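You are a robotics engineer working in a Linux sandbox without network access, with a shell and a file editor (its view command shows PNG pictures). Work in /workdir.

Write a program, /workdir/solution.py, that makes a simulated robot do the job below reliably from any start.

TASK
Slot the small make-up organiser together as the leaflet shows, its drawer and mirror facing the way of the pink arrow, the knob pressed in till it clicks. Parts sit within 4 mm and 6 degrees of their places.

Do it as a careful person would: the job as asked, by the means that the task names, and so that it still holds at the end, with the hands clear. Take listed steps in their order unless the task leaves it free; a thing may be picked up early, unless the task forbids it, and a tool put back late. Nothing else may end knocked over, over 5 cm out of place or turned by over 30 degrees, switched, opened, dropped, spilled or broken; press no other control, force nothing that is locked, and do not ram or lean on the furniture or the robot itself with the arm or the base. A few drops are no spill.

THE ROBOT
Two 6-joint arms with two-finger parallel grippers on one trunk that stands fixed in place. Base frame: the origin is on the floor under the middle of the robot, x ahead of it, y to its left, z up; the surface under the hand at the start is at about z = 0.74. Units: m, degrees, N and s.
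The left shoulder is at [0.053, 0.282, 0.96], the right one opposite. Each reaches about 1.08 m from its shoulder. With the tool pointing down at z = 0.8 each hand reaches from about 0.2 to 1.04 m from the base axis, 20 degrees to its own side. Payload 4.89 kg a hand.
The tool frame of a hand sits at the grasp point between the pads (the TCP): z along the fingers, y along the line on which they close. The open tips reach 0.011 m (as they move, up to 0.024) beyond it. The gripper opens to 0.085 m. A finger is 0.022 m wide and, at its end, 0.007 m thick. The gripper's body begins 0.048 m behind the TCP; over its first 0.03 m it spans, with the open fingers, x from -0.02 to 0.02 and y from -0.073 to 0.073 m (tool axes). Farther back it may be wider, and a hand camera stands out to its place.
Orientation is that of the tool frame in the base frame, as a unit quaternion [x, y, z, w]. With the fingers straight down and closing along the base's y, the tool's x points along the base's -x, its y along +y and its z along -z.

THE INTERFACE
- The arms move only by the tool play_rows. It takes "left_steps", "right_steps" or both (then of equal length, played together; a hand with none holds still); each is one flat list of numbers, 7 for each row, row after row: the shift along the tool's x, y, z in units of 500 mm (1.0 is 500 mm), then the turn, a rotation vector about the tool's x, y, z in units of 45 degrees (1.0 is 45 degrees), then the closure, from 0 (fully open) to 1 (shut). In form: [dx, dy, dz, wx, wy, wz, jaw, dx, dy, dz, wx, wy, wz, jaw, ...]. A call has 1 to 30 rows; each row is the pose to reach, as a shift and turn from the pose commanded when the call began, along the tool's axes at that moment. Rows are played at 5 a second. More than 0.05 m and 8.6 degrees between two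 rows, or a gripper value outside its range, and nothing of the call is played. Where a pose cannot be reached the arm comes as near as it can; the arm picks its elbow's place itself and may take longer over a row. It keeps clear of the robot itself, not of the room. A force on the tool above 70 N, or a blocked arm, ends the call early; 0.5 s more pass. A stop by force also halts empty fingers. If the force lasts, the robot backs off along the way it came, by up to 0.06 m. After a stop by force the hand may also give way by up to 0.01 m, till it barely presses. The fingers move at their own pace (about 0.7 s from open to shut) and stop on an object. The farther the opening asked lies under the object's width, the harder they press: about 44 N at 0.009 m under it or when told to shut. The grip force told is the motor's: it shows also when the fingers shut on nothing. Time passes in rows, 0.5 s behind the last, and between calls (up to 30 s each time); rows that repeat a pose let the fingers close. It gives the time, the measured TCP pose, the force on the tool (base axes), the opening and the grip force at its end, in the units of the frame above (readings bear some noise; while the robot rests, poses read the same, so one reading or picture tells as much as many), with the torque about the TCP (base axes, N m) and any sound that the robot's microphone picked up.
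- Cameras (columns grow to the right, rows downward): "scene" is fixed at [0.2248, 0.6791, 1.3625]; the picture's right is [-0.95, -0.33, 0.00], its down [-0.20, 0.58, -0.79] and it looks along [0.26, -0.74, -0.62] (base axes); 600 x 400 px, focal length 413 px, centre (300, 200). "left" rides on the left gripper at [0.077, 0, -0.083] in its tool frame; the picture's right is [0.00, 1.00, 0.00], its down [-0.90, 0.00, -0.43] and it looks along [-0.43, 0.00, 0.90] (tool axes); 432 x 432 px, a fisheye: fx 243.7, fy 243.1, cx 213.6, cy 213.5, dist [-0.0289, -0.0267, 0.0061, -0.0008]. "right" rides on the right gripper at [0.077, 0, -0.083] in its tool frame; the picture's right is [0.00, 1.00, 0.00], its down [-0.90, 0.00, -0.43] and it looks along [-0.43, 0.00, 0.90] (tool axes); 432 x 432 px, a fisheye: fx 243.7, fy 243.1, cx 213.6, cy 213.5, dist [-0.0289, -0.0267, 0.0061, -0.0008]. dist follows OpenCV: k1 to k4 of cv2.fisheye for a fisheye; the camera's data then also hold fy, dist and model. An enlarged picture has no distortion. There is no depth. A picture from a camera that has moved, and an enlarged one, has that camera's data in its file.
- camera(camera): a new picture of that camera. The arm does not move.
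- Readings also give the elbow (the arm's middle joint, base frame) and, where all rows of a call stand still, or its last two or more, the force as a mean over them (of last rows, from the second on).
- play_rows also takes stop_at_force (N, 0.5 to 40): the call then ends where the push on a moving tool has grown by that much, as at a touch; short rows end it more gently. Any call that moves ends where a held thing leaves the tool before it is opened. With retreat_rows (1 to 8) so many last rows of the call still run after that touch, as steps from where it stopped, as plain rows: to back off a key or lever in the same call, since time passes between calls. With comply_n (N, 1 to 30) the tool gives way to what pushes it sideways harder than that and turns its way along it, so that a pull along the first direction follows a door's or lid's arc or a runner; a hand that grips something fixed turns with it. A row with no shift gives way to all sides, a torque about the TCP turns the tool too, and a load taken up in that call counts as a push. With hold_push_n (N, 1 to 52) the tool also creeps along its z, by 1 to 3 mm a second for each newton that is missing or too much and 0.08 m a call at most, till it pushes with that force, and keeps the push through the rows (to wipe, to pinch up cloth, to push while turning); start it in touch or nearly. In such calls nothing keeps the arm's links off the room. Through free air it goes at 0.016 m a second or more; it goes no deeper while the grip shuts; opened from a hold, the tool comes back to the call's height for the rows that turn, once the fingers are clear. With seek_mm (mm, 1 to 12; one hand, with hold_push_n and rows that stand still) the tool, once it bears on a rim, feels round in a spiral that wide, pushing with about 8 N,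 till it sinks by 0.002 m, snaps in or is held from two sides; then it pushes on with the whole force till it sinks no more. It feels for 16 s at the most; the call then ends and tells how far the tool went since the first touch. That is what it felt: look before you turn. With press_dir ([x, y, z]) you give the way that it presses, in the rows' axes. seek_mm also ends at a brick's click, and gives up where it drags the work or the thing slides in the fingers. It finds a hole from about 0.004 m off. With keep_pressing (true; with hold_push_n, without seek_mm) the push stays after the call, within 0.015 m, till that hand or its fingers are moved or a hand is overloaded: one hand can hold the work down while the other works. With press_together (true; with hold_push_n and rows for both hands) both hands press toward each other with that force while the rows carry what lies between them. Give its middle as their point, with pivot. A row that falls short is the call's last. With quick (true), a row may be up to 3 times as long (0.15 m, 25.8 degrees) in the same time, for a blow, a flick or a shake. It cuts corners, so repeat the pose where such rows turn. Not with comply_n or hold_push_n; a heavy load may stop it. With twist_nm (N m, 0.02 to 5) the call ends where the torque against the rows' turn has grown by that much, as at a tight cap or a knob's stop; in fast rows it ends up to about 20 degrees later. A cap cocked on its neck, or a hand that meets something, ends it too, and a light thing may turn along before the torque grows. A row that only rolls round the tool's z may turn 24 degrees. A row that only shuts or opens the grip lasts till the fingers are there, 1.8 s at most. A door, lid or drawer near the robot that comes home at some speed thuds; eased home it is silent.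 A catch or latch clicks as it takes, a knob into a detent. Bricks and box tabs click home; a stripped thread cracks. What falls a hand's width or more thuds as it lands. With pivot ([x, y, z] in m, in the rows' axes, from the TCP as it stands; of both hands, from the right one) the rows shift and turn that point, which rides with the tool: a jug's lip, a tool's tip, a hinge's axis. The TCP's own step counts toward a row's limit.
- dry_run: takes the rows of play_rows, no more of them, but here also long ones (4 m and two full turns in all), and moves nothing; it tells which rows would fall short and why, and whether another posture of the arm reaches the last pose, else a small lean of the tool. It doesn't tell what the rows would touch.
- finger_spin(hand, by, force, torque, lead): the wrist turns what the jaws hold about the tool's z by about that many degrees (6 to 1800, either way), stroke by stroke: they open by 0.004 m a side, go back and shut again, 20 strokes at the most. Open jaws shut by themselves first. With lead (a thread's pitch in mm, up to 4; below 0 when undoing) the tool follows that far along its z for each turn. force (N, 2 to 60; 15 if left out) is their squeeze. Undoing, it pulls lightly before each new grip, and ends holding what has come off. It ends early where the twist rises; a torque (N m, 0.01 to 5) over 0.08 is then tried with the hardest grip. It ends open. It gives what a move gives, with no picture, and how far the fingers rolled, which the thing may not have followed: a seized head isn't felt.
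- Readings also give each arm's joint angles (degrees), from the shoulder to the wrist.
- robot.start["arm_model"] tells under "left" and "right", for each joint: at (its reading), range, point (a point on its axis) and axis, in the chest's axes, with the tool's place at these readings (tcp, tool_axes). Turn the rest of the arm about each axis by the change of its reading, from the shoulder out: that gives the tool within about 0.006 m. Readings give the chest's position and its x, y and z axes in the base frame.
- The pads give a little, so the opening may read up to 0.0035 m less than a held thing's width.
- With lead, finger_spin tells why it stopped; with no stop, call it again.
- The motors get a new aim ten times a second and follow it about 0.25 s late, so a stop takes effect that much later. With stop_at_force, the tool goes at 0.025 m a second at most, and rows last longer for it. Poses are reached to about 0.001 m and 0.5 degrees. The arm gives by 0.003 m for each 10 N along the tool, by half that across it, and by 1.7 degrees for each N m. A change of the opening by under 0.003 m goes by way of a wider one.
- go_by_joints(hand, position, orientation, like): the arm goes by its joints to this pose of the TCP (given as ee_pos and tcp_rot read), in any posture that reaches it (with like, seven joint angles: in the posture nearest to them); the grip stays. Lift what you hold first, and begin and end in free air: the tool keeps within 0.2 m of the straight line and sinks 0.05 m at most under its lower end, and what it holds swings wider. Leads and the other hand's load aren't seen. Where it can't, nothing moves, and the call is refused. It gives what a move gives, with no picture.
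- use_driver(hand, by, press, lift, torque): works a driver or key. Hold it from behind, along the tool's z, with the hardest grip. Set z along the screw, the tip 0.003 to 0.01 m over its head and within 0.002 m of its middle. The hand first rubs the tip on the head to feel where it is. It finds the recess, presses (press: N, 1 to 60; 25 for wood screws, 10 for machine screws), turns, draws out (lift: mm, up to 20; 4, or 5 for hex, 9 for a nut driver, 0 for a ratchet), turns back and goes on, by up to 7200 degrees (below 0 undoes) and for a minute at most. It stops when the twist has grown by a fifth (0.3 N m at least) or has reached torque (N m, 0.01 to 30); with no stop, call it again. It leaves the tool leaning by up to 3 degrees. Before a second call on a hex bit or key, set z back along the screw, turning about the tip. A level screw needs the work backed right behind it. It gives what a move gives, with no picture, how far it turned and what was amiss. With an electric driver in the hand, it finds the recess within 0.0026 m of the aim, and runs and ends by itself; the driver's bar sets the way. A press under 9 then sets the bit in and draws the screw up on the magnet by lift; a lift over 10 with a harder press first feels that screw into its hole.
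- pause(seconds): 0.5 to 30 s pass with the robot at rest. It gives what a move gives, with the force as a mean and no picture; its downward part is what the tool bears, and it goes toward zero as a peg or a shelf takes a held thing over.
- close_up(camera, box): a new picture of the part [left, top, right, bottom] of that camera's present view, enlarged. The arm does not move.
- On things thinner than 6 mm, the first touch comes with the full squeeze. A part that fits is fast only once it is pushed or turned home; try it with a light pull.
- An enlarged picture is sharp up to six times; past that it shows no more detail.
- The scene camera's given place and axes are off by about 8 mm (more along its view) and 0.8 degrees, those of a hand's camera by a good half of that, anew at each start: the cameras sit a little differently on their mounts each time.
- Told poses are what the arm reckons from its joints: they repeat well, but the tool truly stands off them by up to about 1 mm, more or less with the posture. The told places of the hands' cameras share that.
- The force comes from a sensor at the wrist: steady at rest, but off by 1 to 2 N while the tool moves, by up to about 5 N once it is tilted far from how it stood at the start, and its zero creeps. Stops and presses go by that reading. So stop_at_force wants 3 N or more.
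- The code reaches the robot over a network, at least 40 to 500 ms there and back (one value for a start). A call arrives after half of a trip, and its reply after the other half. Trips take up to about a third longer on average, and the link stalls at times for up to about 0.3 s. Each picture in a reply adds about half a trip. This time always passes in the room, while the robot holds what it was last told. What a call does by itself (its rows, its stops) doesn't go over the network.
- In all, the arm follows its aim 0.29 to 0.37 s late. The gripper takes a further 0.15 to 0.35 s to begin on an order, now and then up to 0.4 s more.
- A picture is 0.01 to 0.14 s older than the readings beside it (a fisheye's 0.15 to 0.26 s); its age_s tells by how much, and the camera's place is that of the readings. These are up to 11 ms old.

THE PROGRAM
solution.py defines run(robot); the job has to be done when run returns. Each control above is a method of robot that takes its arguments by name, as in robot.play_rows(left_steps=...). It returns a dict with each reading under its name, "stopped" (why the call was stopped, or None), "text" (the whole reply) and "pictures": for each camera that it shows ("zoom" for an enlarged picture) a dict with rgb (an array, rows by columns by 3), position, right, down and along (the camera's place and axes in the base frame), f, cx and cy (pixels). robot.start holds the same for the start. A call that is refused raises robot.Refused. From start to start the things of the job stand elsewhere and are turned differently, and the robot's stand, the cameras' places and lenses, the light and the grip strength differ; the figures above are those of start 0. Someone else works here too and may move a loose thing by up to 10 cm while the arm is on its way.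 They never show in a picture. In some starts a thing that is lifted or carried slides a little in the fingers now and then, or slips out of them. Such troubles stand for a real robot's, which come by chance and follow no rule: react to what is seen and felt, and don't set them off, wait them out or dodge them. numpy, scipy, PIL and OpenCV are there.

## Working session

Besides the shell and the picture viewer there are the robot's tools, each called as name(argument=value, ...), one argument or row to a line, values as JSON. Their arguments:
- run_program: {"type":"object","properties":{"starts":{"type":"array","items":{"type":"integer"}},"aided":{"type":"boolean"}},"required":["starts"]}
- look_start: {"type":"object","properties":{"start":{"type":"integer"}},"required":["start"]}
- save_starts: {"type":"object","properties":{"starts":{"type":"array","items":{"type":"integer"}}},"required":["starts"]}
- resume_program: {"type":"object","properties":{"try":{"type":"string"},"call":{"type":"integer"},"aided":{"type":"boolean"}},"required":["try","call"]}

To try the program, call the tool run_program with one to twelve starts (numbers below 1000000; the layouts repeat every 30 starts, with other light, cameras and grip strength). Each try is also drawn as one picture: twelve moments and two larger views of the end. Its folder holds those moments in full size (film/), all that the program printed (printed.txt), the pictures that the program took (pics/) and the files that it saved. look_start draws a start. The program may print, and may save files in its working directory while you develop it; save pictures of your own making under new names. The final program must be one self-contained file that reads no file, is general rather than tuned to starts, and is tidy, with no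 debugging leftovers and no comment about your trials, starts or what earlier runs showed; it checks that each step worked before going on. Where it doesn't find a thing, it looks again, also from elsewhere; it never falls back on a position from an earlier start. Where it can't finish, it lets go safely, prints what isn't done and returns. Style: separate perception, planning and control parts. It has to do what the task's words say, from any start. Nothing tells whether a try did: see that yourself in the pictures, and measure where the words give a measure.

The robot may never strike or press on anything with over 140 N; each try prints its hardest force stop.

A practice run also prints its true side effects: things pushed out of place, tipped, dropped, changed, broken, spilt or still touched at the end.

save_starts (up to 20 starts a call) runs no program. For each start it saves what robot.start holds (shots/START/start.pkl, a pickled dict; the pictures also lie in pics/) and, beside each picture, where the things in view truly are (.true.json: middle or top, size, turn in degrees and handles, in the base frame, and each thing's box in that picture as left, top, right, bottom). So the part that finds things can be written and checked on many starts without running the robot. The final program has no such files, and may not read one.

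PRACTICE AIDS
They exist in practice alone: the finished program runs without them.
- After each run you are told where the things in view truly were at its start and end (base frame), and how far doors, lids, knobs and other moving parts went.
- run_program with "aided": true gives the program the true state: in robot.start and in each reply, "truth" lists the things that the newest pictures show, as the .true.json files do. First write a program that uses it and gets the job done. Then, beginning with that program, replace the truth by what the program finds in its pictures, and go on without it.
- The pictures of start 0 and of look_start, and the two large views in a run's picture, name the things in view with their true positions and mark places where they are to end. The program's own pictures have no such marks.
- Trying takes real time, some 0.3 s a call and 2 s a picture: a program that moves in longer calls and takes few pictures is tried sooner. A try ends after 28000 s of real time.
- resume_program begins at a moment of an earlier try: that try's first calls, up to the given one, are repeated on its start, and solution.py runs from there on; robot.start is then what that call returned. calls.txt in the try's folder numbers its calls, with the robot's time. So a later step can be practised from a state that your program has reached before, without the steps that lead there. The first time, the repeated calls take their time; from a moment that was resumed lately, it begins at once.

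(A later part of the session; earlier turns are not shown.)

```bash
cd /workdir; for s in 9 13; do echo "## $s"; tail -n +17 runs/013_start$s/log.txt | grep -v "  cal \| search \|^ " | cut -c1-230; done; echo "## 0"; sed -n '/--- drawer/,$p' runs/013_start0/log.txt | cut -c1-210 | head -70
```

```text
## 9
43 specks [(0.81, array([ 0.32, -0.  ])), (0.03, array([0.48, 0.24])), (0.02, array([0.48, 0.28]))]
51 knob [True, True] [(0.92, [-0.5, 0.5, -0.7]), (0.59, [-0.3, 1.0, 0.0])] 0.68 0.2 [319.1 -2.6 748.0 yaw -60.1 tilt 135.7]
51 == checkpoint call 51 t=78.7 survey
53 lay left [311.7 3.1 767.4 yaw -37.6 tilt 20.0] -> [258.0 -154.7 768.9 yaw -80.0 tilt 25.0] [256.8 -147.7 748.6 yaw -172.1 tilt 91.0]
56 knob track 0.66 [-0.44 -0.08  0.4  -0.   -0.   -0.  ]
59 between 0.95 0.76
60 grip left -20 0.0149 [0.4 0.7 1.5] [ 0.41 -0.13  0.15 -0.22  0.    0.11]
69 == checkpoint call 69 t=122.2 laid
69 --- first tall wall
72 track wide rack 0.8 [-0.02 -0.73  0.04]
72 in rack 0.64 0.79 [ 0.16  0.06  0.   -0.02  0.   -0.  ]
75 between 0.84 0.76
76 grip left 0 0.0048 [0.4 0.5 1. ] [ 0.01  0.13 -0.69 -0.01  0.16 -0.02]
78   ! t=143.9 heard: thud
78   ! t=143.9 stopped in row 19 (left hand): the held thing left the tool; the commanded pose is now the measured one
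78 first tall wall: the left arm did not get where it was sent
78 Traceback (most recent call last):
<run_path>.Trouble: the left arm did not get where it was sent

During handling of the above exception, another exception occurred:

Traceback (most recent call last):
RuntimeError: slipped out

78 == end call 78 t=143.9 real 201 cpu 21
## 13
43 specks [(0.81, array([0.35, 0.11])), (0.0, array([0.35, 0.06])), (0.0, array([0.34, 0.17]))]
51 knob [True, True] [(0.98, [-0.0, 0.0, 1.0]), (0.47, [0.4, -0.4, -0.8])] 0.79 0.4 [352.5 99.2 756.6 yaw 0.0 tilt 2.2]
51 == checkpoint call 51 t=71.5 survey
53 lay left [341.3 103.9 771.7 yaw -22.5 tilt 30.0] -> [626.1 -48.6 763.7 yaw 120.0 tilt 55.0] [633.0 -60.6 750.3 yaw -164.1 tilt 83.4]
56 knob track 0.79 [ 0.3   0.02 -0.    0.    0.   -0.  ]
59 between 0.98 0.82
60 grip left -30 0.0144 [-1.2 -2.5 -0.7] [-0.47  0.07 -0.02  0.17 -0.17  0.05]
63   ! t=102.6 stopped in row 26 (left hand): the arm was blocked (forearm on something outside); the commanded pose is now the measured one
63 Traceback (most recent call last):
<run_path>.Trouble: the left arm did not get where it was sent

63 == end call 63 t=102.6 real 151 cpu 20
## 0
268 --- drawer
272 track drawer 0.89 [-0.65  0.47  0.04]
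275 between 0.8 0.71
276 grip right 0 0.0048 [ 0.6 -0.7  0.8] [-0.06  0.04 -0.29 -0.07  0.25 -0.02]
282    fits [0.79, 0.79, 0.92, 0.82]
282 measure floor [-0.13 -0.19 -0.32  0.1 ] part [-0.01  0.07  0.01 -0.05  0.21  0.02] miss [  0.41   0.36 152.91   0.09   0.23  -0.12]
285 down [-0.16  0.56  0.31  0.09  0.23 -0.12] True [1.1 0.  0.6]
288    fits [0.79, 0.76, 0.82, 0.89]
288 measure floor [ 0.18  0.35  0.42 -0.15] part [ 0.14 -0.09 -0.19 -0.01 -0.08  0.  ] miss [-0.18  0.13 -0.3   0.08  0.14  0.04]
291 == checkpoint call 291 t=544.8 drawer
291 --- knob
299 knob [True, True] [(1.0, [0.5, 0.9, -0.0]), (0.72, [0.5, 0.4, -0.8])] 0.55 1.0 [267.6 120.1 747.5 yaw -172.6 tilt 90.1]
303 knob track 0.57 [ 0.    0.36 -0.41  0.    0.   -0.  ]
306 between 0.98 0.77
307 grip left -12 0.0149 [0.3 0.6 0.8] [-0.04 -0.18 -0.07  0.03 -0.04  0.05]
312    fits [0.69, 0.78, 0.83, 0.8]
312 measure floor [-0.   -0.53 -0.73  0.09] part [-0.16  0.24 -0.11 -0.04 -0.72  0.  ] miss [-143.08    0.23   15.94    0.35   -0.78    0.01]
316 track floor 0.82 [-0.65  0.02 -0.23]
319 steady 0.0048 [ 1.6 -0.7  0.2]
321 == checkpoint call 321 t=605.5 before hole
322 hole 0.76 0.56 floor [-0.17  0.73 -0.23 -0.    0.    1.44] drawer [-0.1   0.04  0.    0.    0.   -0.04] knob [ 0.15  0.06 -0.12 -0.01 -0.04 -0.  ] miss [ 0.62 -2.36 17.98  1.39 -0.13 -0.12]
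324   ! t=612.0 heard: snap
324 push True [ 0.49  0.17 -5.54  0.15 -0.01  0.13] [-11.4   0.2   1.1] 0.0149
325 hole 0.6 0.7 floor [ 1.03  1.89 -0.33  0.    0.   -0.99] drawer [ 0.1  -0.78  0.    0.    0.   -0.05] knob [-0.03  0.12 -0.12 -0.    0.01 -0.  ] miss [ 0.14  0.36 -4.59 -0.85  0.    0.13]
331 == checkpoint call 331 t=623.3 knob
331 --- cover
337 track cover 0.76 [-1.46  0.    0.09]
340 between 0.61 0.65
341 grip left 0 0.0149 [ 0.3 -0.1  0.1] [ 0.3  -0.49  0.27 -0.07 -0.25 -0.06]
347    fits [0.74, 0.77, 0.8, 0.8]
347 measure floor [-0.61 -3.23  0.39 -0.02] part [ 0.05  0.09  0.32 -0.01 -0.09 -0.05] miss [  0.65   2.93 106.37  -0.12  -0.02  -0.16]
348 down [  0.11  -0.26 104.66  -0.2   -0.1   -0.16] False [-0.3  0.1 -0.1]
351    fits [0.73, 0.81, 0.8, 0.8]
351 measure floor [ 0.28  0.01 -0.12  0.04] part [-0.   -0.03  0.01  0.08  0.04 -0.01] miss [ -0.15  -0.33 104.79  -0.11  -0.05  -0.21]
353 down [-0.61  0.   93.16  0.37  0.13  0.2 ] True [-0.4  0.4 -0.1]
356    fits [0.71, 0.75, 0.85, 0.75]
356 measure floor [ 0.04  0.13  0.12 -0.05] part [-1.3   0.27  0.29  0.29  5.25  0.09] miss [-1.95  0.17 93.34  0.64  5.38  0.35]
357 down [  0.07   0.42 104.49   0.27  -0.07   0.03] False [-0.6 -0.1 -0.7]
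360    fits [0.71, 0.78, 0.87, 0.76]
360 measure floor [ 0.14  0.02 -0.12  0.04] part [ 0.05 -0.05 -0.04  0.16 -0.11  0.01] miss [ -0.06   0.32 104.57   0.45  -0.19  -0.  ]
363 down [ 0.05  0.81  0.63  0.27  0.29 -0.01] True [0.4 0.4 1.1]
366    fits [0.8, 0.71, 0.84, 0.79]
366 measure floor [-0.17  0.06  0.47  0.05] part [-0.04  0.24  0.69  0.02 -0.41  0.02] miss [ 0.16  0.97  0.85  0.3  -0.15 -0.05]
369 == checkpoint call 369 t=688.2 cover
369 --- mirror
370    dry [] left hand would fall short: row 3, 4 (row 3: joint 6 at its end (1 is at the shoulder); short by 0.02 m and 56.0 degrees; another posture of the arm r
371    dry [] left hand would fall short: row 3, 4 (row 3: joint 6 at its end (1 is at the shoulder); short by 0.027 m and 68.0 degrees; another posture of the arm 
377 track narrow rack 0.78 [-0.43  0.07 -0.15]
377 in rack 0.81 0.87 [ 0.11 -0.07  0.    0.14 -0.    0.06]
380 between 0.79 0.78
381 grip right 0 0.0048 [ 1.1 -0.6  0.1] [-0.14 -0.17 -0.09 -0.14  0.    0.12]
389    fits [0.81, 0.81, 0.8, 0.9]
389 measure floor [ 0.24  0.39  0.32 -0.46] part [ 0.22  0.05  0.56 -0.08  0.03 -0.08] miss [-0.05 -0.87 57.11 -0.09 -0.12  0.57]
391 down [-0.41 -0.21 -3.79 -0.09 -0.12  0.17] False [ 0.5 -0.2  0.1]
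394    fits [0.85, 0.79, 0.59, 0.94]
394 measure floor [-0.18 -0.13 -0.3   0.18] part [ 0.07  0.02  0.2  -0.02 -0.11 -0.06] miss [-0.08 -0.07 -3.29 -0.11 -0.22 -0.07]
396 down [-0.55  0.4  -3.49  0.45  0.04 -0.15] False [ 0.4 -0.7  3. ]
399    fits [0.86, 0.76, 0.59, 0.82]
399 measure floor [-0.26  0.07 -0.07 -0.07] part [-0.55 -0.02  0.12 -0.03  0.32 -0.07] miss [-0.92  0.34 -3.31  0.4   0.32 -0.15]
401 down [-0.44  0.57 -3.31  0.4   0.32 -0.15] False [ 1.2 -0.2  3.1]
404    fits [0.8, 0.76, 0.59, 0.84]
404 measure floor [ 0.25  0.15  0.02 -0.01] part [ 0.1   0.05  0.09 -0.01  0.02 -0.03] miss [-0.63  0.48 -3.25  0.38  0.33 -0.17]
406 down [-0.93  0.56 -3.25  0.38  0.33 -0.17] False [ 0.1 -0.5  2.8]
409    fits [0.84, 0.76, 0.5, 0.8]
409 measure floor [-0.16  0.01 -0.    0.02] part [-0.32 -0.01 -0.08 -0.    0.1  -0.04] miss [-1.07  0.51 -3.31  0.4   0.45 -0.22]
411 down [-0.68  0.64 -3.31  0.4   0.45 -0.22] False [ 0.1 -0.5  2.8]
414    fits [0.84, 0.78, 0.59, 0.9]
414 measure floor [ 0.21  0.13  0.01 -0.02] part [ 0.5   0.03 -0.03 -0.01 -0.27 -0.03] miss [-0.42  0.54 -3.35  0.39  0.16 -0.23]
416 down [-0.73  0.62 -3.35  0.39  0.16 -0.23] False [ 0.1 -0.9  2.6]
419    fits [0.85, 0.78, 0.51, 0.84]
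```

```bash
cd /workdir && ls && wc -l src/*.py && cat src/00_head.py src/10_parts.py src/15_scene.py
```

```text
build.py
dev
knob0.pkl
knob1.pkl
pics
runs
shots
solution.py
src
src_v1
start0
tab.py
  289 src/00_head.py
  104 src/10_parts.py
   88 src/15_scene.py
  265 src/20_vision.py
  112 src/25_search.py
   63 src/26_knob.py
   17 src/28_calibrate.py
  163 src/30_plan.py
  152 src/40_control.py
  189 src/45_lookout.py
  180 src/50_job.py
 1622 total
"""Assemble the slot-together make-up organiser with a two-armed robot.

The parts are found by fitting their known shapes to the edges in the hand
cameras' pictures, and are put together in the order of the leaflet.
Lengths are metres (outlines: millimetres), angles degrees, poses 4x4 matrices.
"""
import collections
import functools
import itertools

import cv2
import numpy as np
from scipy.optimize import least_squares
from scipy.spatial import ConvexHull, KDTree
from scipy.spatial.transform import Rotation

MM = 0.001
X, Y, Z = np.eye(3)


# =============================================================================
# Geometry
# =============================================================================

def pose(position=(0.0, 0.0, 0.0), axes=None):
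    result = np.eye(4)
    result[:3, 3] = position
    if axes is not None:
        result[:3, :3] = axes
    return result


def shift(x=0.0, y=0.0, z=0.0):
    return pose((x, y, z))


def turn(axis, degrees):
    return pose(axes=Rotation.from_rotvec(np.asarray(axis) * degrees, degrees=True).as_matrix())


def inverse(frame):
    return pose(-frame[:3, :3].T @ frame[:3, 3], frame[:3, :3].T)


def apply(frame, points):
    return np.asarray(points) @ frame[:3, :3].T + frame[:3, 3]


def unit(vectors):
    return vectors / (np.linalg.norm(vectors, axis=-1, keepdims=True) + 1e-12)


def heading(frame):
    """Direction of the frame's x axis, seen from above."""
    return np.degrees(np.arctan2(frame[1, 0], frame[0, 0]))


def wrapped(degrees):
    return (degrees + 180) % 360 - 180


def motion(twist):
    """The pose for a shift (m) followed by a rotation vector (degrees)."""
    return pose(twist[:3], Rotation.from_rotvec(twist[3:], degrees=True).as_matrix())


def twist_between(start, end):
    """Shift and rotation vector, in the axes of start, that lead to end."""
    step = inverse(start) @ end
    return np.r_[step[:3, 3], Rotation.from_matrix(step[:3, :3]).as_rotvec(degrees=True)]


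def gap(start, end):
    """Distance and angle between two poses."""
    twist = twist_between(start, end)
    return np.linalg.norm(twist[:3]), np.linalg.norm(twist[3:])


def box_corners(low, high):
    return np.array(list(itertools.product(*zip(low, high))))


def cross2(a, b):
    return a[..., 0] * b[..., 1] - a[..., 1] * b[..., 0]


def anticlockwise(polygon):
    polygon = np.asarray(polygon, float)
    return polygon if cross2(polygon, np.roll(polygon, -1, 0)).sum() > 0 else polygon[::-1]


def rectangle(x0, y0, x1, y1):
    return [(x0, y0), (x1, y0), (x1, y1), (x0, y1)]


def ellipse(x, y, radius_x, radius_y, corners=24):
    angles = np.linspace(0, 2 * np.pi, corners, endpoint=False)
    return np.c_[x + radius_x * np.cos(angles), y + radius_y * np.sin(angles)]


def mirrored(half):
    """The outline that is symmetric about x = 0, from its right half."""
    return list(half) + [(-x, y) for x, y in reversed(half)]


class Slab:
    """An outline (mm) in a frame's xy plane, given a thickness about that plane."""

    def __init__(self, outline, thickness, frame, holes=(), marks=()):
        self.frame = frame
        self.half = thickness * MM / 2
        self.loops = [anticlockwise(outline) * MM] + [anticlockwise(h)[::-1] * MM for h in holes]
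        self.marks = [anticlockwise(mark) * MM for mark in marks]
        self.starts = np.vstack(self.loops)
        self.sides = np.vstack([np.roll(loop, -1, 0) - loop for loop in self.loops])
        self.low = np.r_[self.starts.min(0), -self.half]
        self.high = np.r_[self.starts.max(0), self.half]

    def covers(self, flat):
        """Which points of the slab's plane lie within its outline."""
        offset = flat[:, None] - self.starts
        spans = (offset[..., 1] >= 0) != (offset[..., 1] >= self.sides[:, 1])
        left = cross2(self.sides, offset) * self.sides[:, 1] > 0
        return (spans & left).sum(1) % 2 == 1

    def contains(self, points):
        local = apply(inverse(self.frame), points)
        inside = ((local > self.low) & (local < self.high)).all(1)
        inside[inside] = self.covers(local[inside, :2])
        return inside

    def blocks(self, points, ends):
        """Which of the sight lines from points to ends pass through the slab."""
        back = inverse(self.frame)
        start = apply(back, points)
        way = apply(back, ends) - start + 1e-12
        bounds = (np.array([self.low, self.high])[:, None] - start) / way
        enter = np.maximum(bounds.min(0).max(1), 0)
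        leave = np.minimum(bounds.max(0).min(1), 1)
        blocked = enter < leave
        if blocked.any():
            first = (start + way * enter[:, None])[blocked, :2]
            chord = (way * (leave - enter)[:, None])[blocked, None, :2]
            offset = self.starts - first[:, None]
            slant = cross2(chord, self.sides) + 1e-18
            on_chord, on_side = cross2(offset, self.sides) / slant, cross2(offset, chord) / slant
            cuts = (np.abs(on_chord - 0.5) < 0.5) & (np.abs(on_side - 0.5) <= 0.5)
            blocked[blocked] = cuts.any(1) | self.covers(first + chord[:, 0] / 2)
        return blocked

    def edges(self, spacing):
        """Edge samples as rows of (point, direction, the two adjoining faces' normals)."""
        rows = []

        def add(start, end, first, second):
            length = np.linalg.norm(end - start)
            count = max(1, int(round(length / spacing)))
            for share in (np.arange(count) + 0.5) / count:
                rows.append([start + share * (end - start), (end - start) / length, first, second])

        for loop in self.loops:
            corners = np.c_[loop, np.zeros(len(loop))]
            normals = np.cross(unit(np.roll(corners, -1, 0) - corners), Z)
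            for k, (start, end) in enumerate(zip(corners, np.roll(corners, -1, 0))):
                for face in (Z, -Z):
                    add(start + face * self.half, end + face * self.half, face, normals[k])
                if normals[k] @ normals[k - 1] < 0.9:
                    add(start - Z * self.half, start + Z * self.half, normals[k - 1], normals[k])
        for mark in self.marks:
            corners = np.c_[mark, np.full(len(mark), self.half)]
            for start, end in zip(corners, np.roll(corners, -1, 0)):
                add(start, end, Z, Z)
        rows = np.array(rows) @ self.frame[:3, :3].T
        rows[:, 0] += self.frame[:3, 3]
        return rows

    def filling(self, spacing):
        """Points spread over the slab's two faces."""
        lines = [np.linspace(a, b, int((b - a) / spacing) + 2) for a, b in
                 zip(self.low[:2] + 0.2 * MM, self.high[:2] - 0.2 * MM)]
        flat = np.array(list(itertools.product(*lines)))
        flat = flat[self.covers(flat)]
        faces = [np.c_[flat, np.full(len(flat), z)] for z in (-self.half, self.half)]
        return apply(self.frame, np.vstack(faces))


def block(low, high):
    """An axis-aligned box between two corners (mm)."""
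    return Slab(rectangle(*low[:2], *high[:2]), abs(high[2] - low[2]),
                shift(z=(low[2] + high[2]) / 2 * MM))


class Shape:
    """A rigid body made of slabs."""

    def __init__(self, slabs, spacing=3 * MM):
        self.slabs = slabs
        self.edges = np.vstack([slab.edges(spacing) for slab in slabs])
        self.low, self.high = self.edges[:, 0].min(0), self.edges[:, 0].max(0)
        self.corners = box_corners(self.low, self.high)

    def blocks(self, points, ends):
        blocked = np.zeros(len(points), bool)
        for slab in self.slabs:
            blocked |= slab.blocks(points, ends)
        return blocked

    def contour(self, eye):
        """Points and directions of the edges that face an eye."""
        points, directions, first, second = self.edges.transpose(1, 0, 2)
        sight = unit(eye - points)
        facing = np.c_[(first * sight).sum(1), (second * sight).sum(1)]
        grazed = (facing.min(1) > 0) & (facing.min(1) < 0.12)
        keep = (facing.max(1) > 0) & ~grazed
        return points[keep], directions[keep]

    @functools.lru_cache(None)
    def filling(self, spacing):
        return np.vstack([slab.filling(spacing) for slab in self.slabs] + [self.edges[::2, 0]])


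class Turned:
    """A body of revolution about z, from (radius, height) points in mm."""

    def __init__(self, profile):
        self.radii, self.heights = np.array(profile, float).T * MM
        self.low = np.r_[[-self.radii.max()] * 2, self.heights[0]]
        self.high = np.r_[[self.radii.max()] * 2, self.heights[-1]]
        self.corners = box_corners(self.low, self.high)

    def rings(self, count):
        return np.dstack([np.multiply.outer(self.radii, ellipse(0, 0, 1, 1, count)),
                          np.repeat(self.heights[:, None], count, 1)])

    def meets(self, points, ways, distances):
        probes = points[:, None] + ways[:, None] * distances[:, None]
        radii = np.interp(probes[..., 2], self.heights, self.radii, 0, 0)
        return (np.linalg.norm(probes[..., :2], axis=2) < radii - 0.1 * MM).any(1)

    def blocks(self, points, ends):
        ways = unit(ends - points)
        ahead = np.maximum(((self.low + self.high) / 2 - points)[:, None] @ ways[..., None] - 15 * MM, 0)
        return self.meets(points + ways * ahead[:, 0], ways, np.arange(0, 30, 0.6) * MM)

    def contour(self, eye):
        """Points and directions on the silhouette."""
        points = [self.rings(28).reshape(-1, 3)]
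        directions = [unit(np.cross(Z, points[0]))]
        bearing, distance = np.arctan2(eye[1], eye[0]), np.hypot(eye[0], eye[1]) + 1e-9
        for height in np.arange(self.heights[0] + 0.5 * MM, self.heights[-1], MM):
            radius, above = np.interp([height, height + 1e-5], self.heights, self.radii)
            slope = (above - radius) / 1e-5
            cosine = (radius + slope * (eye[2] - height)) / distance
            for angle in bearing + np.array([-1, 1]) * np.arccos(cosine) if abs(cosine) < 1 else ():
                outward = np.array([np.cos(angle), np.sin(angle), 0])
                points.append([outward * radius + Z * height])
                directions.append([unit(outward * slope + Z)])
        points, directions = np.vstack(points), np.vstack(directions)
        keep = ~self.meets(points, unit(eye - points), np.arange(-24, 24, 0.3) * MM)
        return points[keep], directions[keep]

    def filling(self, spacing):
        return self.rings(max(6, int(2 * np.pi * self.radii.max() / spacing))).reshape(-1, 3)


class Node:
    """A frame that rides on a parent frame, optionally carrying a shape."""

    def __init__(self, local, parent=None, shape=None, colour=None, name=""):
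        self.local, self.parent = local, parent
        self.shape, self.colour, self.name = shape, colour, name

    @property
    def world(self):
        return self.local if self.parent is None else self.parent.world @ self.local

    def rides_on(self, other):
        return self is other or (self.parent is not None and self.parent.rides_on(other))

    def attach(self, parent):
        """Change the parent and stay in place."""
        self.local = self.world if parent is None else inverse(parent.world) @ self.world
        self.parent = parent

    def corners(self):
        return apply(self.world, self.shape.corners)

    def points(self, spacing=3 * MM):
        return apply(self.world, self.shape.filling(spacing))


# =============================================================================
# The parts, and their places on the organiser's floor
# (floor frame: x along it, y away from the pink arrow, z up from its top face)
# =============================================================================

TABLE_Z = 0.74
PANEL = 5
FLOOR_THICKNESS = 10 * MM
UPRIGHT = turn(X, 90)
TALL_X, LOW_X, POCKET_X = 42.5, 107.5, 75
FRONT_Y, BACK_Y, MAST_Y = -54, 57, 19
HOLE_Z = 22
KNOB_WIDTH = 15


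def panel(outline, marks=()):
    """A panel standing in its own xz plane; marks are on the face towards -y."""
    return Shape([Slab(outline, PANEL, UPRIGHT, marks=marks)])


def tab(middle):
    return [(middle + x, z) for x, z in ((-12, 0), (-12, -6.4), (-10.4, -8), (10.4, -8), (12, -6.4), (12, 0))]


def notch(middle, top, bottom, width=5.8):
    half = [(width / 2 + 1.8, top), (width / 2, top - 1.8), (width / 2, bottom)]
    return [(middle + x, z) for x, z in mirrored(half)]


def wall(rear_top, front_top):
    return panel([(-65, 0)] + tab(-32) + tab(30) + [(65, 0), (65, 77), (64, 78)] + notch(BACK_Y, 78, 42)
                 + rear_top + notch(0, 78, 55.7) + [(-8, 78), (-12, 73), (-13.7, 56)]
                 + front_top + notch(FRONT_Y, 56, 35.6) + [(-62, 56), (-65, 53)])


def pocket_panel(shoulder, top):
    return panel(mirrored(tab(0)[3:] + [(25.6, 0), (29.6, 8), (29.6, shoulder), (35, shoulder)] + top))


def floor_shape():
    slots = [rectangle(side * x - 2.8, y - 12.3, side * x + 2.8, y + 12.3)
             for side in (-1, 1) for x in (TALL_X, LOW_X) for y in (-32, 30)]
    slots += [rectangle(side * POCKET_X - 12.3, y - 2.8, side * POCKET_X + 12.3, y + 2.8)
              for side in (-1, 1) for y in (FRONT_Y, 0)]
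    arrow = [(-10, -57.3), (10, -57.3), (0, -68)]
    return Shape([Slab(rectangle(-120, -70, 120, 70), 10, shift(z=-5 * MM), slots, [arrow])], 4 * MM)


FLOOR = floor_shape()
LOW_SIDE = wall([], [])
TALL_WALL = wall(notch(42, 78, 46, 10.8) + [(31, 78), (31, 137.5), (28.5, 140)] + notch(MAST_Y, 140, 126)
                 + [(9.5, 140), (7, 137.5), (7, 78)], notch(-31.2, 56, 46, 20.8))
DIVIDER = pocket_panel(56, [(35, 78)])
POCKET_FRONT = pocket_panel(36, [(35, 56), (17, 56), (10, 48)])
BACK = panel(mirrored([(x + dx, z) for x in (TALL_X, LOW_X) for dx, z in
                       ((-5.7, 0), (-2.9, 4.5), (-2.9, 42.4), (2.9, 42.4), (2.9, 4.5), (5.7, 0))]
                      + [(119, 0), (119, 78), (110, 87), (60, 96)]))
MIRROR = panel(mirrored([(13, 0), (25.7, 7), (35.2, 19), (37.7, 31), (48.5, 31), (48.5, 45), (34, 45),
                         (31.3, 67), (12.5, 56)]), marks=[ellipse(0, 27.5, 31, 23.2)])
COVER = Shape([Slab(mirrored([(39.4, -59.5), (39.4, -35.7), (44.8, -35.7), (44.8, -15.7), (39.4, -15.7),
                              (39.4, 42.5), (44.8, 42.5), (44.8, 52.5), (39.4, 52.5), (39.4, 59.5)]),
                    PANEL, shift(z=2.5 * MM))])
DRAWER = Shape([Slab(mirrored([(35.5, 55.7), (35.5, -54.5), (39, -54.5), (39, 59.2)]), 41.4, shift(z=20.7 * MM)),
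                block((-35.5, -54.5, 0), (35.5, 55.7, 3))])
DRAWER_FRONT = panel(rectangle(-39, 0, 39, 43.5), marks=[ellipse(0, HOLE_Z, 2.9, 2.9, 12)])
KNOB = Turned([(1.2, -16.6), (2.3, -15), (2.3, -12.01), (6, -12), (6, -11), (3.3, -9.5), (3.3, -5.5), (7.5, -4),
               (7.5, 4), (5, 5.5), (1, 6.1)])
HOLDER = Shape([Slab(rectangle(-25, -25, 25, 25), 12, shift(z=6 * MM), marks=[ellipse(0, 0, 3.5, 3.5, 12)])])
BACKDROP = Shape([Slab(rectangle(0, -300, 340, 300), 2, turn(Y, -56))], 10 * MM)


def rack(length, depth, height, grooves):
    ribs = [block((-length / 2, y + side * 3.05, 6), (length / 2, y + side * 8.8, height))
            for y in grooves for side in (-1, 1)]
    return Shape([block((-length / 2, -depth / 2, 0), (length / 2, depth / 2, 6))] + ribs, 8 * MM)


def finger_reach(opening):
    """How far the finger tips stand beyond the TCP."""
    return np.sqrt(0.0575 ** 2 - (opening / 2 - 0.0057) ** 2) - 0.0334


@functools.lru_cache(None)
def gripper(opening, margin=0):
    """The hand's shape in the tool frame, grown by a margin (mm) except at the pads."""
    inner, tip = opening / 2 / MM, finger_reach(opening) / MM
    knuckle, knuckle_z = 65 + 0.19 * inner + margin, -62 - 0.55 * inner
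    across = pose(axes=np.c_[Y, Z, X])
    slabs = []
    for side in (-1, 1):
        for width, outline in (
                (22, rectangle(inner, tip - 38, inner + 7, tip)),
                (16 + 2 * margin, rectangle(inner + 7, tip - 42, inner + 14 + margin, tip - 6 + margin / 2)),
                (38 + 2 * margin, [(inner + 1, tip - 43), (inner + 24, tip - 40 + margin),
                                   (inner + 33 + margin, tip - 48 + margin), (knuckle, knuckle_z + margin),
                                   (knuckle, knuckle_z - 12 - margin), (35, -95), (5, -80)])):
            slabs.append(Slab([(side * y, z) for y, z in outline], width, across))
    for low, high in (((-30, -38, -90), (30, 38, -64)), ((-57, -20, -102), (-35, 20, -64)),
                      ((64, -17, -120), (103, 17, -78)), ((30, -8, -125), (70, 8, -102))):
        slabs.append(block(np.array(low) - margin, np.array(high) + margin))
    slabs.append(Slab(ellipse(0, 0, 41 + margin, 41 + margin, 8), 215 + 2 * margin, shift(z=-192 * MM)))
    return Shape(slabs, 20 * MM)


DOWN, LYING = turn(Y, 180), turn(Y, 90)
PAD_HALF_WIDTH = 11 * MM

Grasp = collections.namedtuple("Grasp", "tool width lean")


def from_above(x, y, z, width=PANEL, flips=(0, 180), leans=(0, -12, 12, -24, 24)):
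    """Tool poses, in a part's frame, that hold it across y with the finger tips at a point (mm)."""
    return [Grasp(shift(x * MM, y * MM, z * MM) @ DOWN @ turn(Z, flip) @ turn(Y, lean)
                  @ shift(z=-finger_reach(width * MM) - PAD_HALF_WIDTH * np.tan(np.radians(abs(lean)))),
                  width * MM, lean)
            for lean in leans for flip in flips]


def place(x, y, z=0, angle=0):
    return shift(x * MM, y * MM, z * MM) @ turn(Z, angle)


KNOB_SEAT = place(0, -71.5, HOLE_Z, -90) @ LYING


class Part(Node):
    """A part, its goal on the floor, and the height (mm) over that goal at which it meets others."""

    def __init__(self, name, shape, colour, grasps, goal, entry):
        super().__init__(shift(z=TABLE_Z), None, shape, colour, name)
        self.grasps, self.goal, self.entry = grasps, goal, entry * MM


class Scene:
    """All things of the job, where they are believed to be."""

    def __init__(self):
        sides = (("first", 1), ("second", -1))
        tall = [Part(f"{which} tall wall", TALL_WALL, "white", from_above(MAST_Y, 0, 108),
                     place(side * TALL_X, 0, angle=90), 8) for which, side in sides]
        low = [Part(f"{which} low side", LOW_SIDE, "white", from_above(-15, 0, 42),
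                    place(side * LOW_X, 0, angle=90), 8) for which, side in sides]
        dividers = [Part(f"{which} divider", DIVIDER, "lilac", from_above(0, 0, 59),
                         place(-side * POCKET_X, 0), 86) for which, side in sides]
        fronts = [Part(f"{which} pocket front", POCKET_FRONT, "pink", from_above(0, 0, 27),
                       place(-side * POCKET_X, FRONT_Y), 64) for which, side in sides]
        self.back = Part("back", BACK, "pink", from_above(0, 0, 68), place(0, BACK_Y), 78)
        self.drawer = Part("drawer", DRAWER, "white", from_above(0, -57, 16), place(0, -7), 140)
        sideways = [grasp._replace(tool=inverse(LYING) @ grasp.tool)
                    for grasp in from_above(4, 0, -6, KNOB_WIDTH, (180,), (0, -12))]
        self.knob = Part("knob", KNOB, "gold", sideways, self.drawer.goal @ KNOB_SEAT, 5)
        self.cover = Part("cover", COVER, "lilac", from_above(0, -8.5, 7, KNOB_WIDTH), place(0, -6.1, 46), 94)
        self.mirror = Part("mirror", MIRROR, "white", from_above(0, 0, 36), place(0, MAST_Y, 95), 45)
        self.parts = [*tall, *low, *dividers, *fronts, self.back, self.drawer, self.knob, self.cover, self.mirror]

        self.floor = Node(shift(z=TABLE_Z + FLOOR_THICKNESS), None, FLOOR, "white", "floor")
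        self.holder = Node(shift(z=TABLE_Z), None, HOLDER, "wood", "knob holder")
        self.drawer_front = Node(place(0, -57), self.drawer, DRAWER_FRONT, "pink", "drawer front")
        handle = Node(place(0, -8.5, 16.6), self.cover, KNOB, "gold", "handle")
        self.things = [self.floor, self.holder, self.drawer_front, handle, *self.parts]
        self.racks = [self._rack("wide rack", (136, 160, 28), 40, [*low, *tall]),
                      self._rack("narrow rack", (84, 192, 28), 38, [self.mirror, *fronts[::-1], *dividers[::-1]]),
                      self._rack("long rack", (180, 40, 23), 0, [self.back])]
        self.unseen = set(self.things)

    def _rack(self, name, size, pitch, panels):
        grooves = (np.arange(len(panels)) - (len(panels) - 1) / 2) * pitch
        stand = Node(shift(z=TABLE_Z), None, rack(*size, grooves), "wood", name)
        for part, groove in zip(panels, grooves):
            part.parent, part.local = stand, shift(0, groove * MM, 6 * MM - part.shape.low[2])
        self.things.append(stand)
        return stand

    def group(self, root):
        """The things that ride on a node."""
        return [thing for thing in self.things if thing.rides_on(root)]

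    def others(self, *roots):
        """The things that have been found and ride on none of these nodes."""
        return [thing for thing in self.things
                if thing not in self.unseen and not any(thing.rides_on(root) for root in roots)]

    def cloud(self, *roots):
        """Points on all the other things, and on the slope behind the long rack that the leaflet fills."""
        rear = self.racks[2].corners()
        leaflet = BACKDROP.filling(0.015) + (rear[:, 0].max() + 0.01, rear[:, 1].mean(), TABLE_Z)
        return np.vstack([thing.points() for thing in self.others(*roots)] + [leaflet])

    def corners(self, root):
        return np.vstack([thing.corners() for thing in self.group(root)])
```

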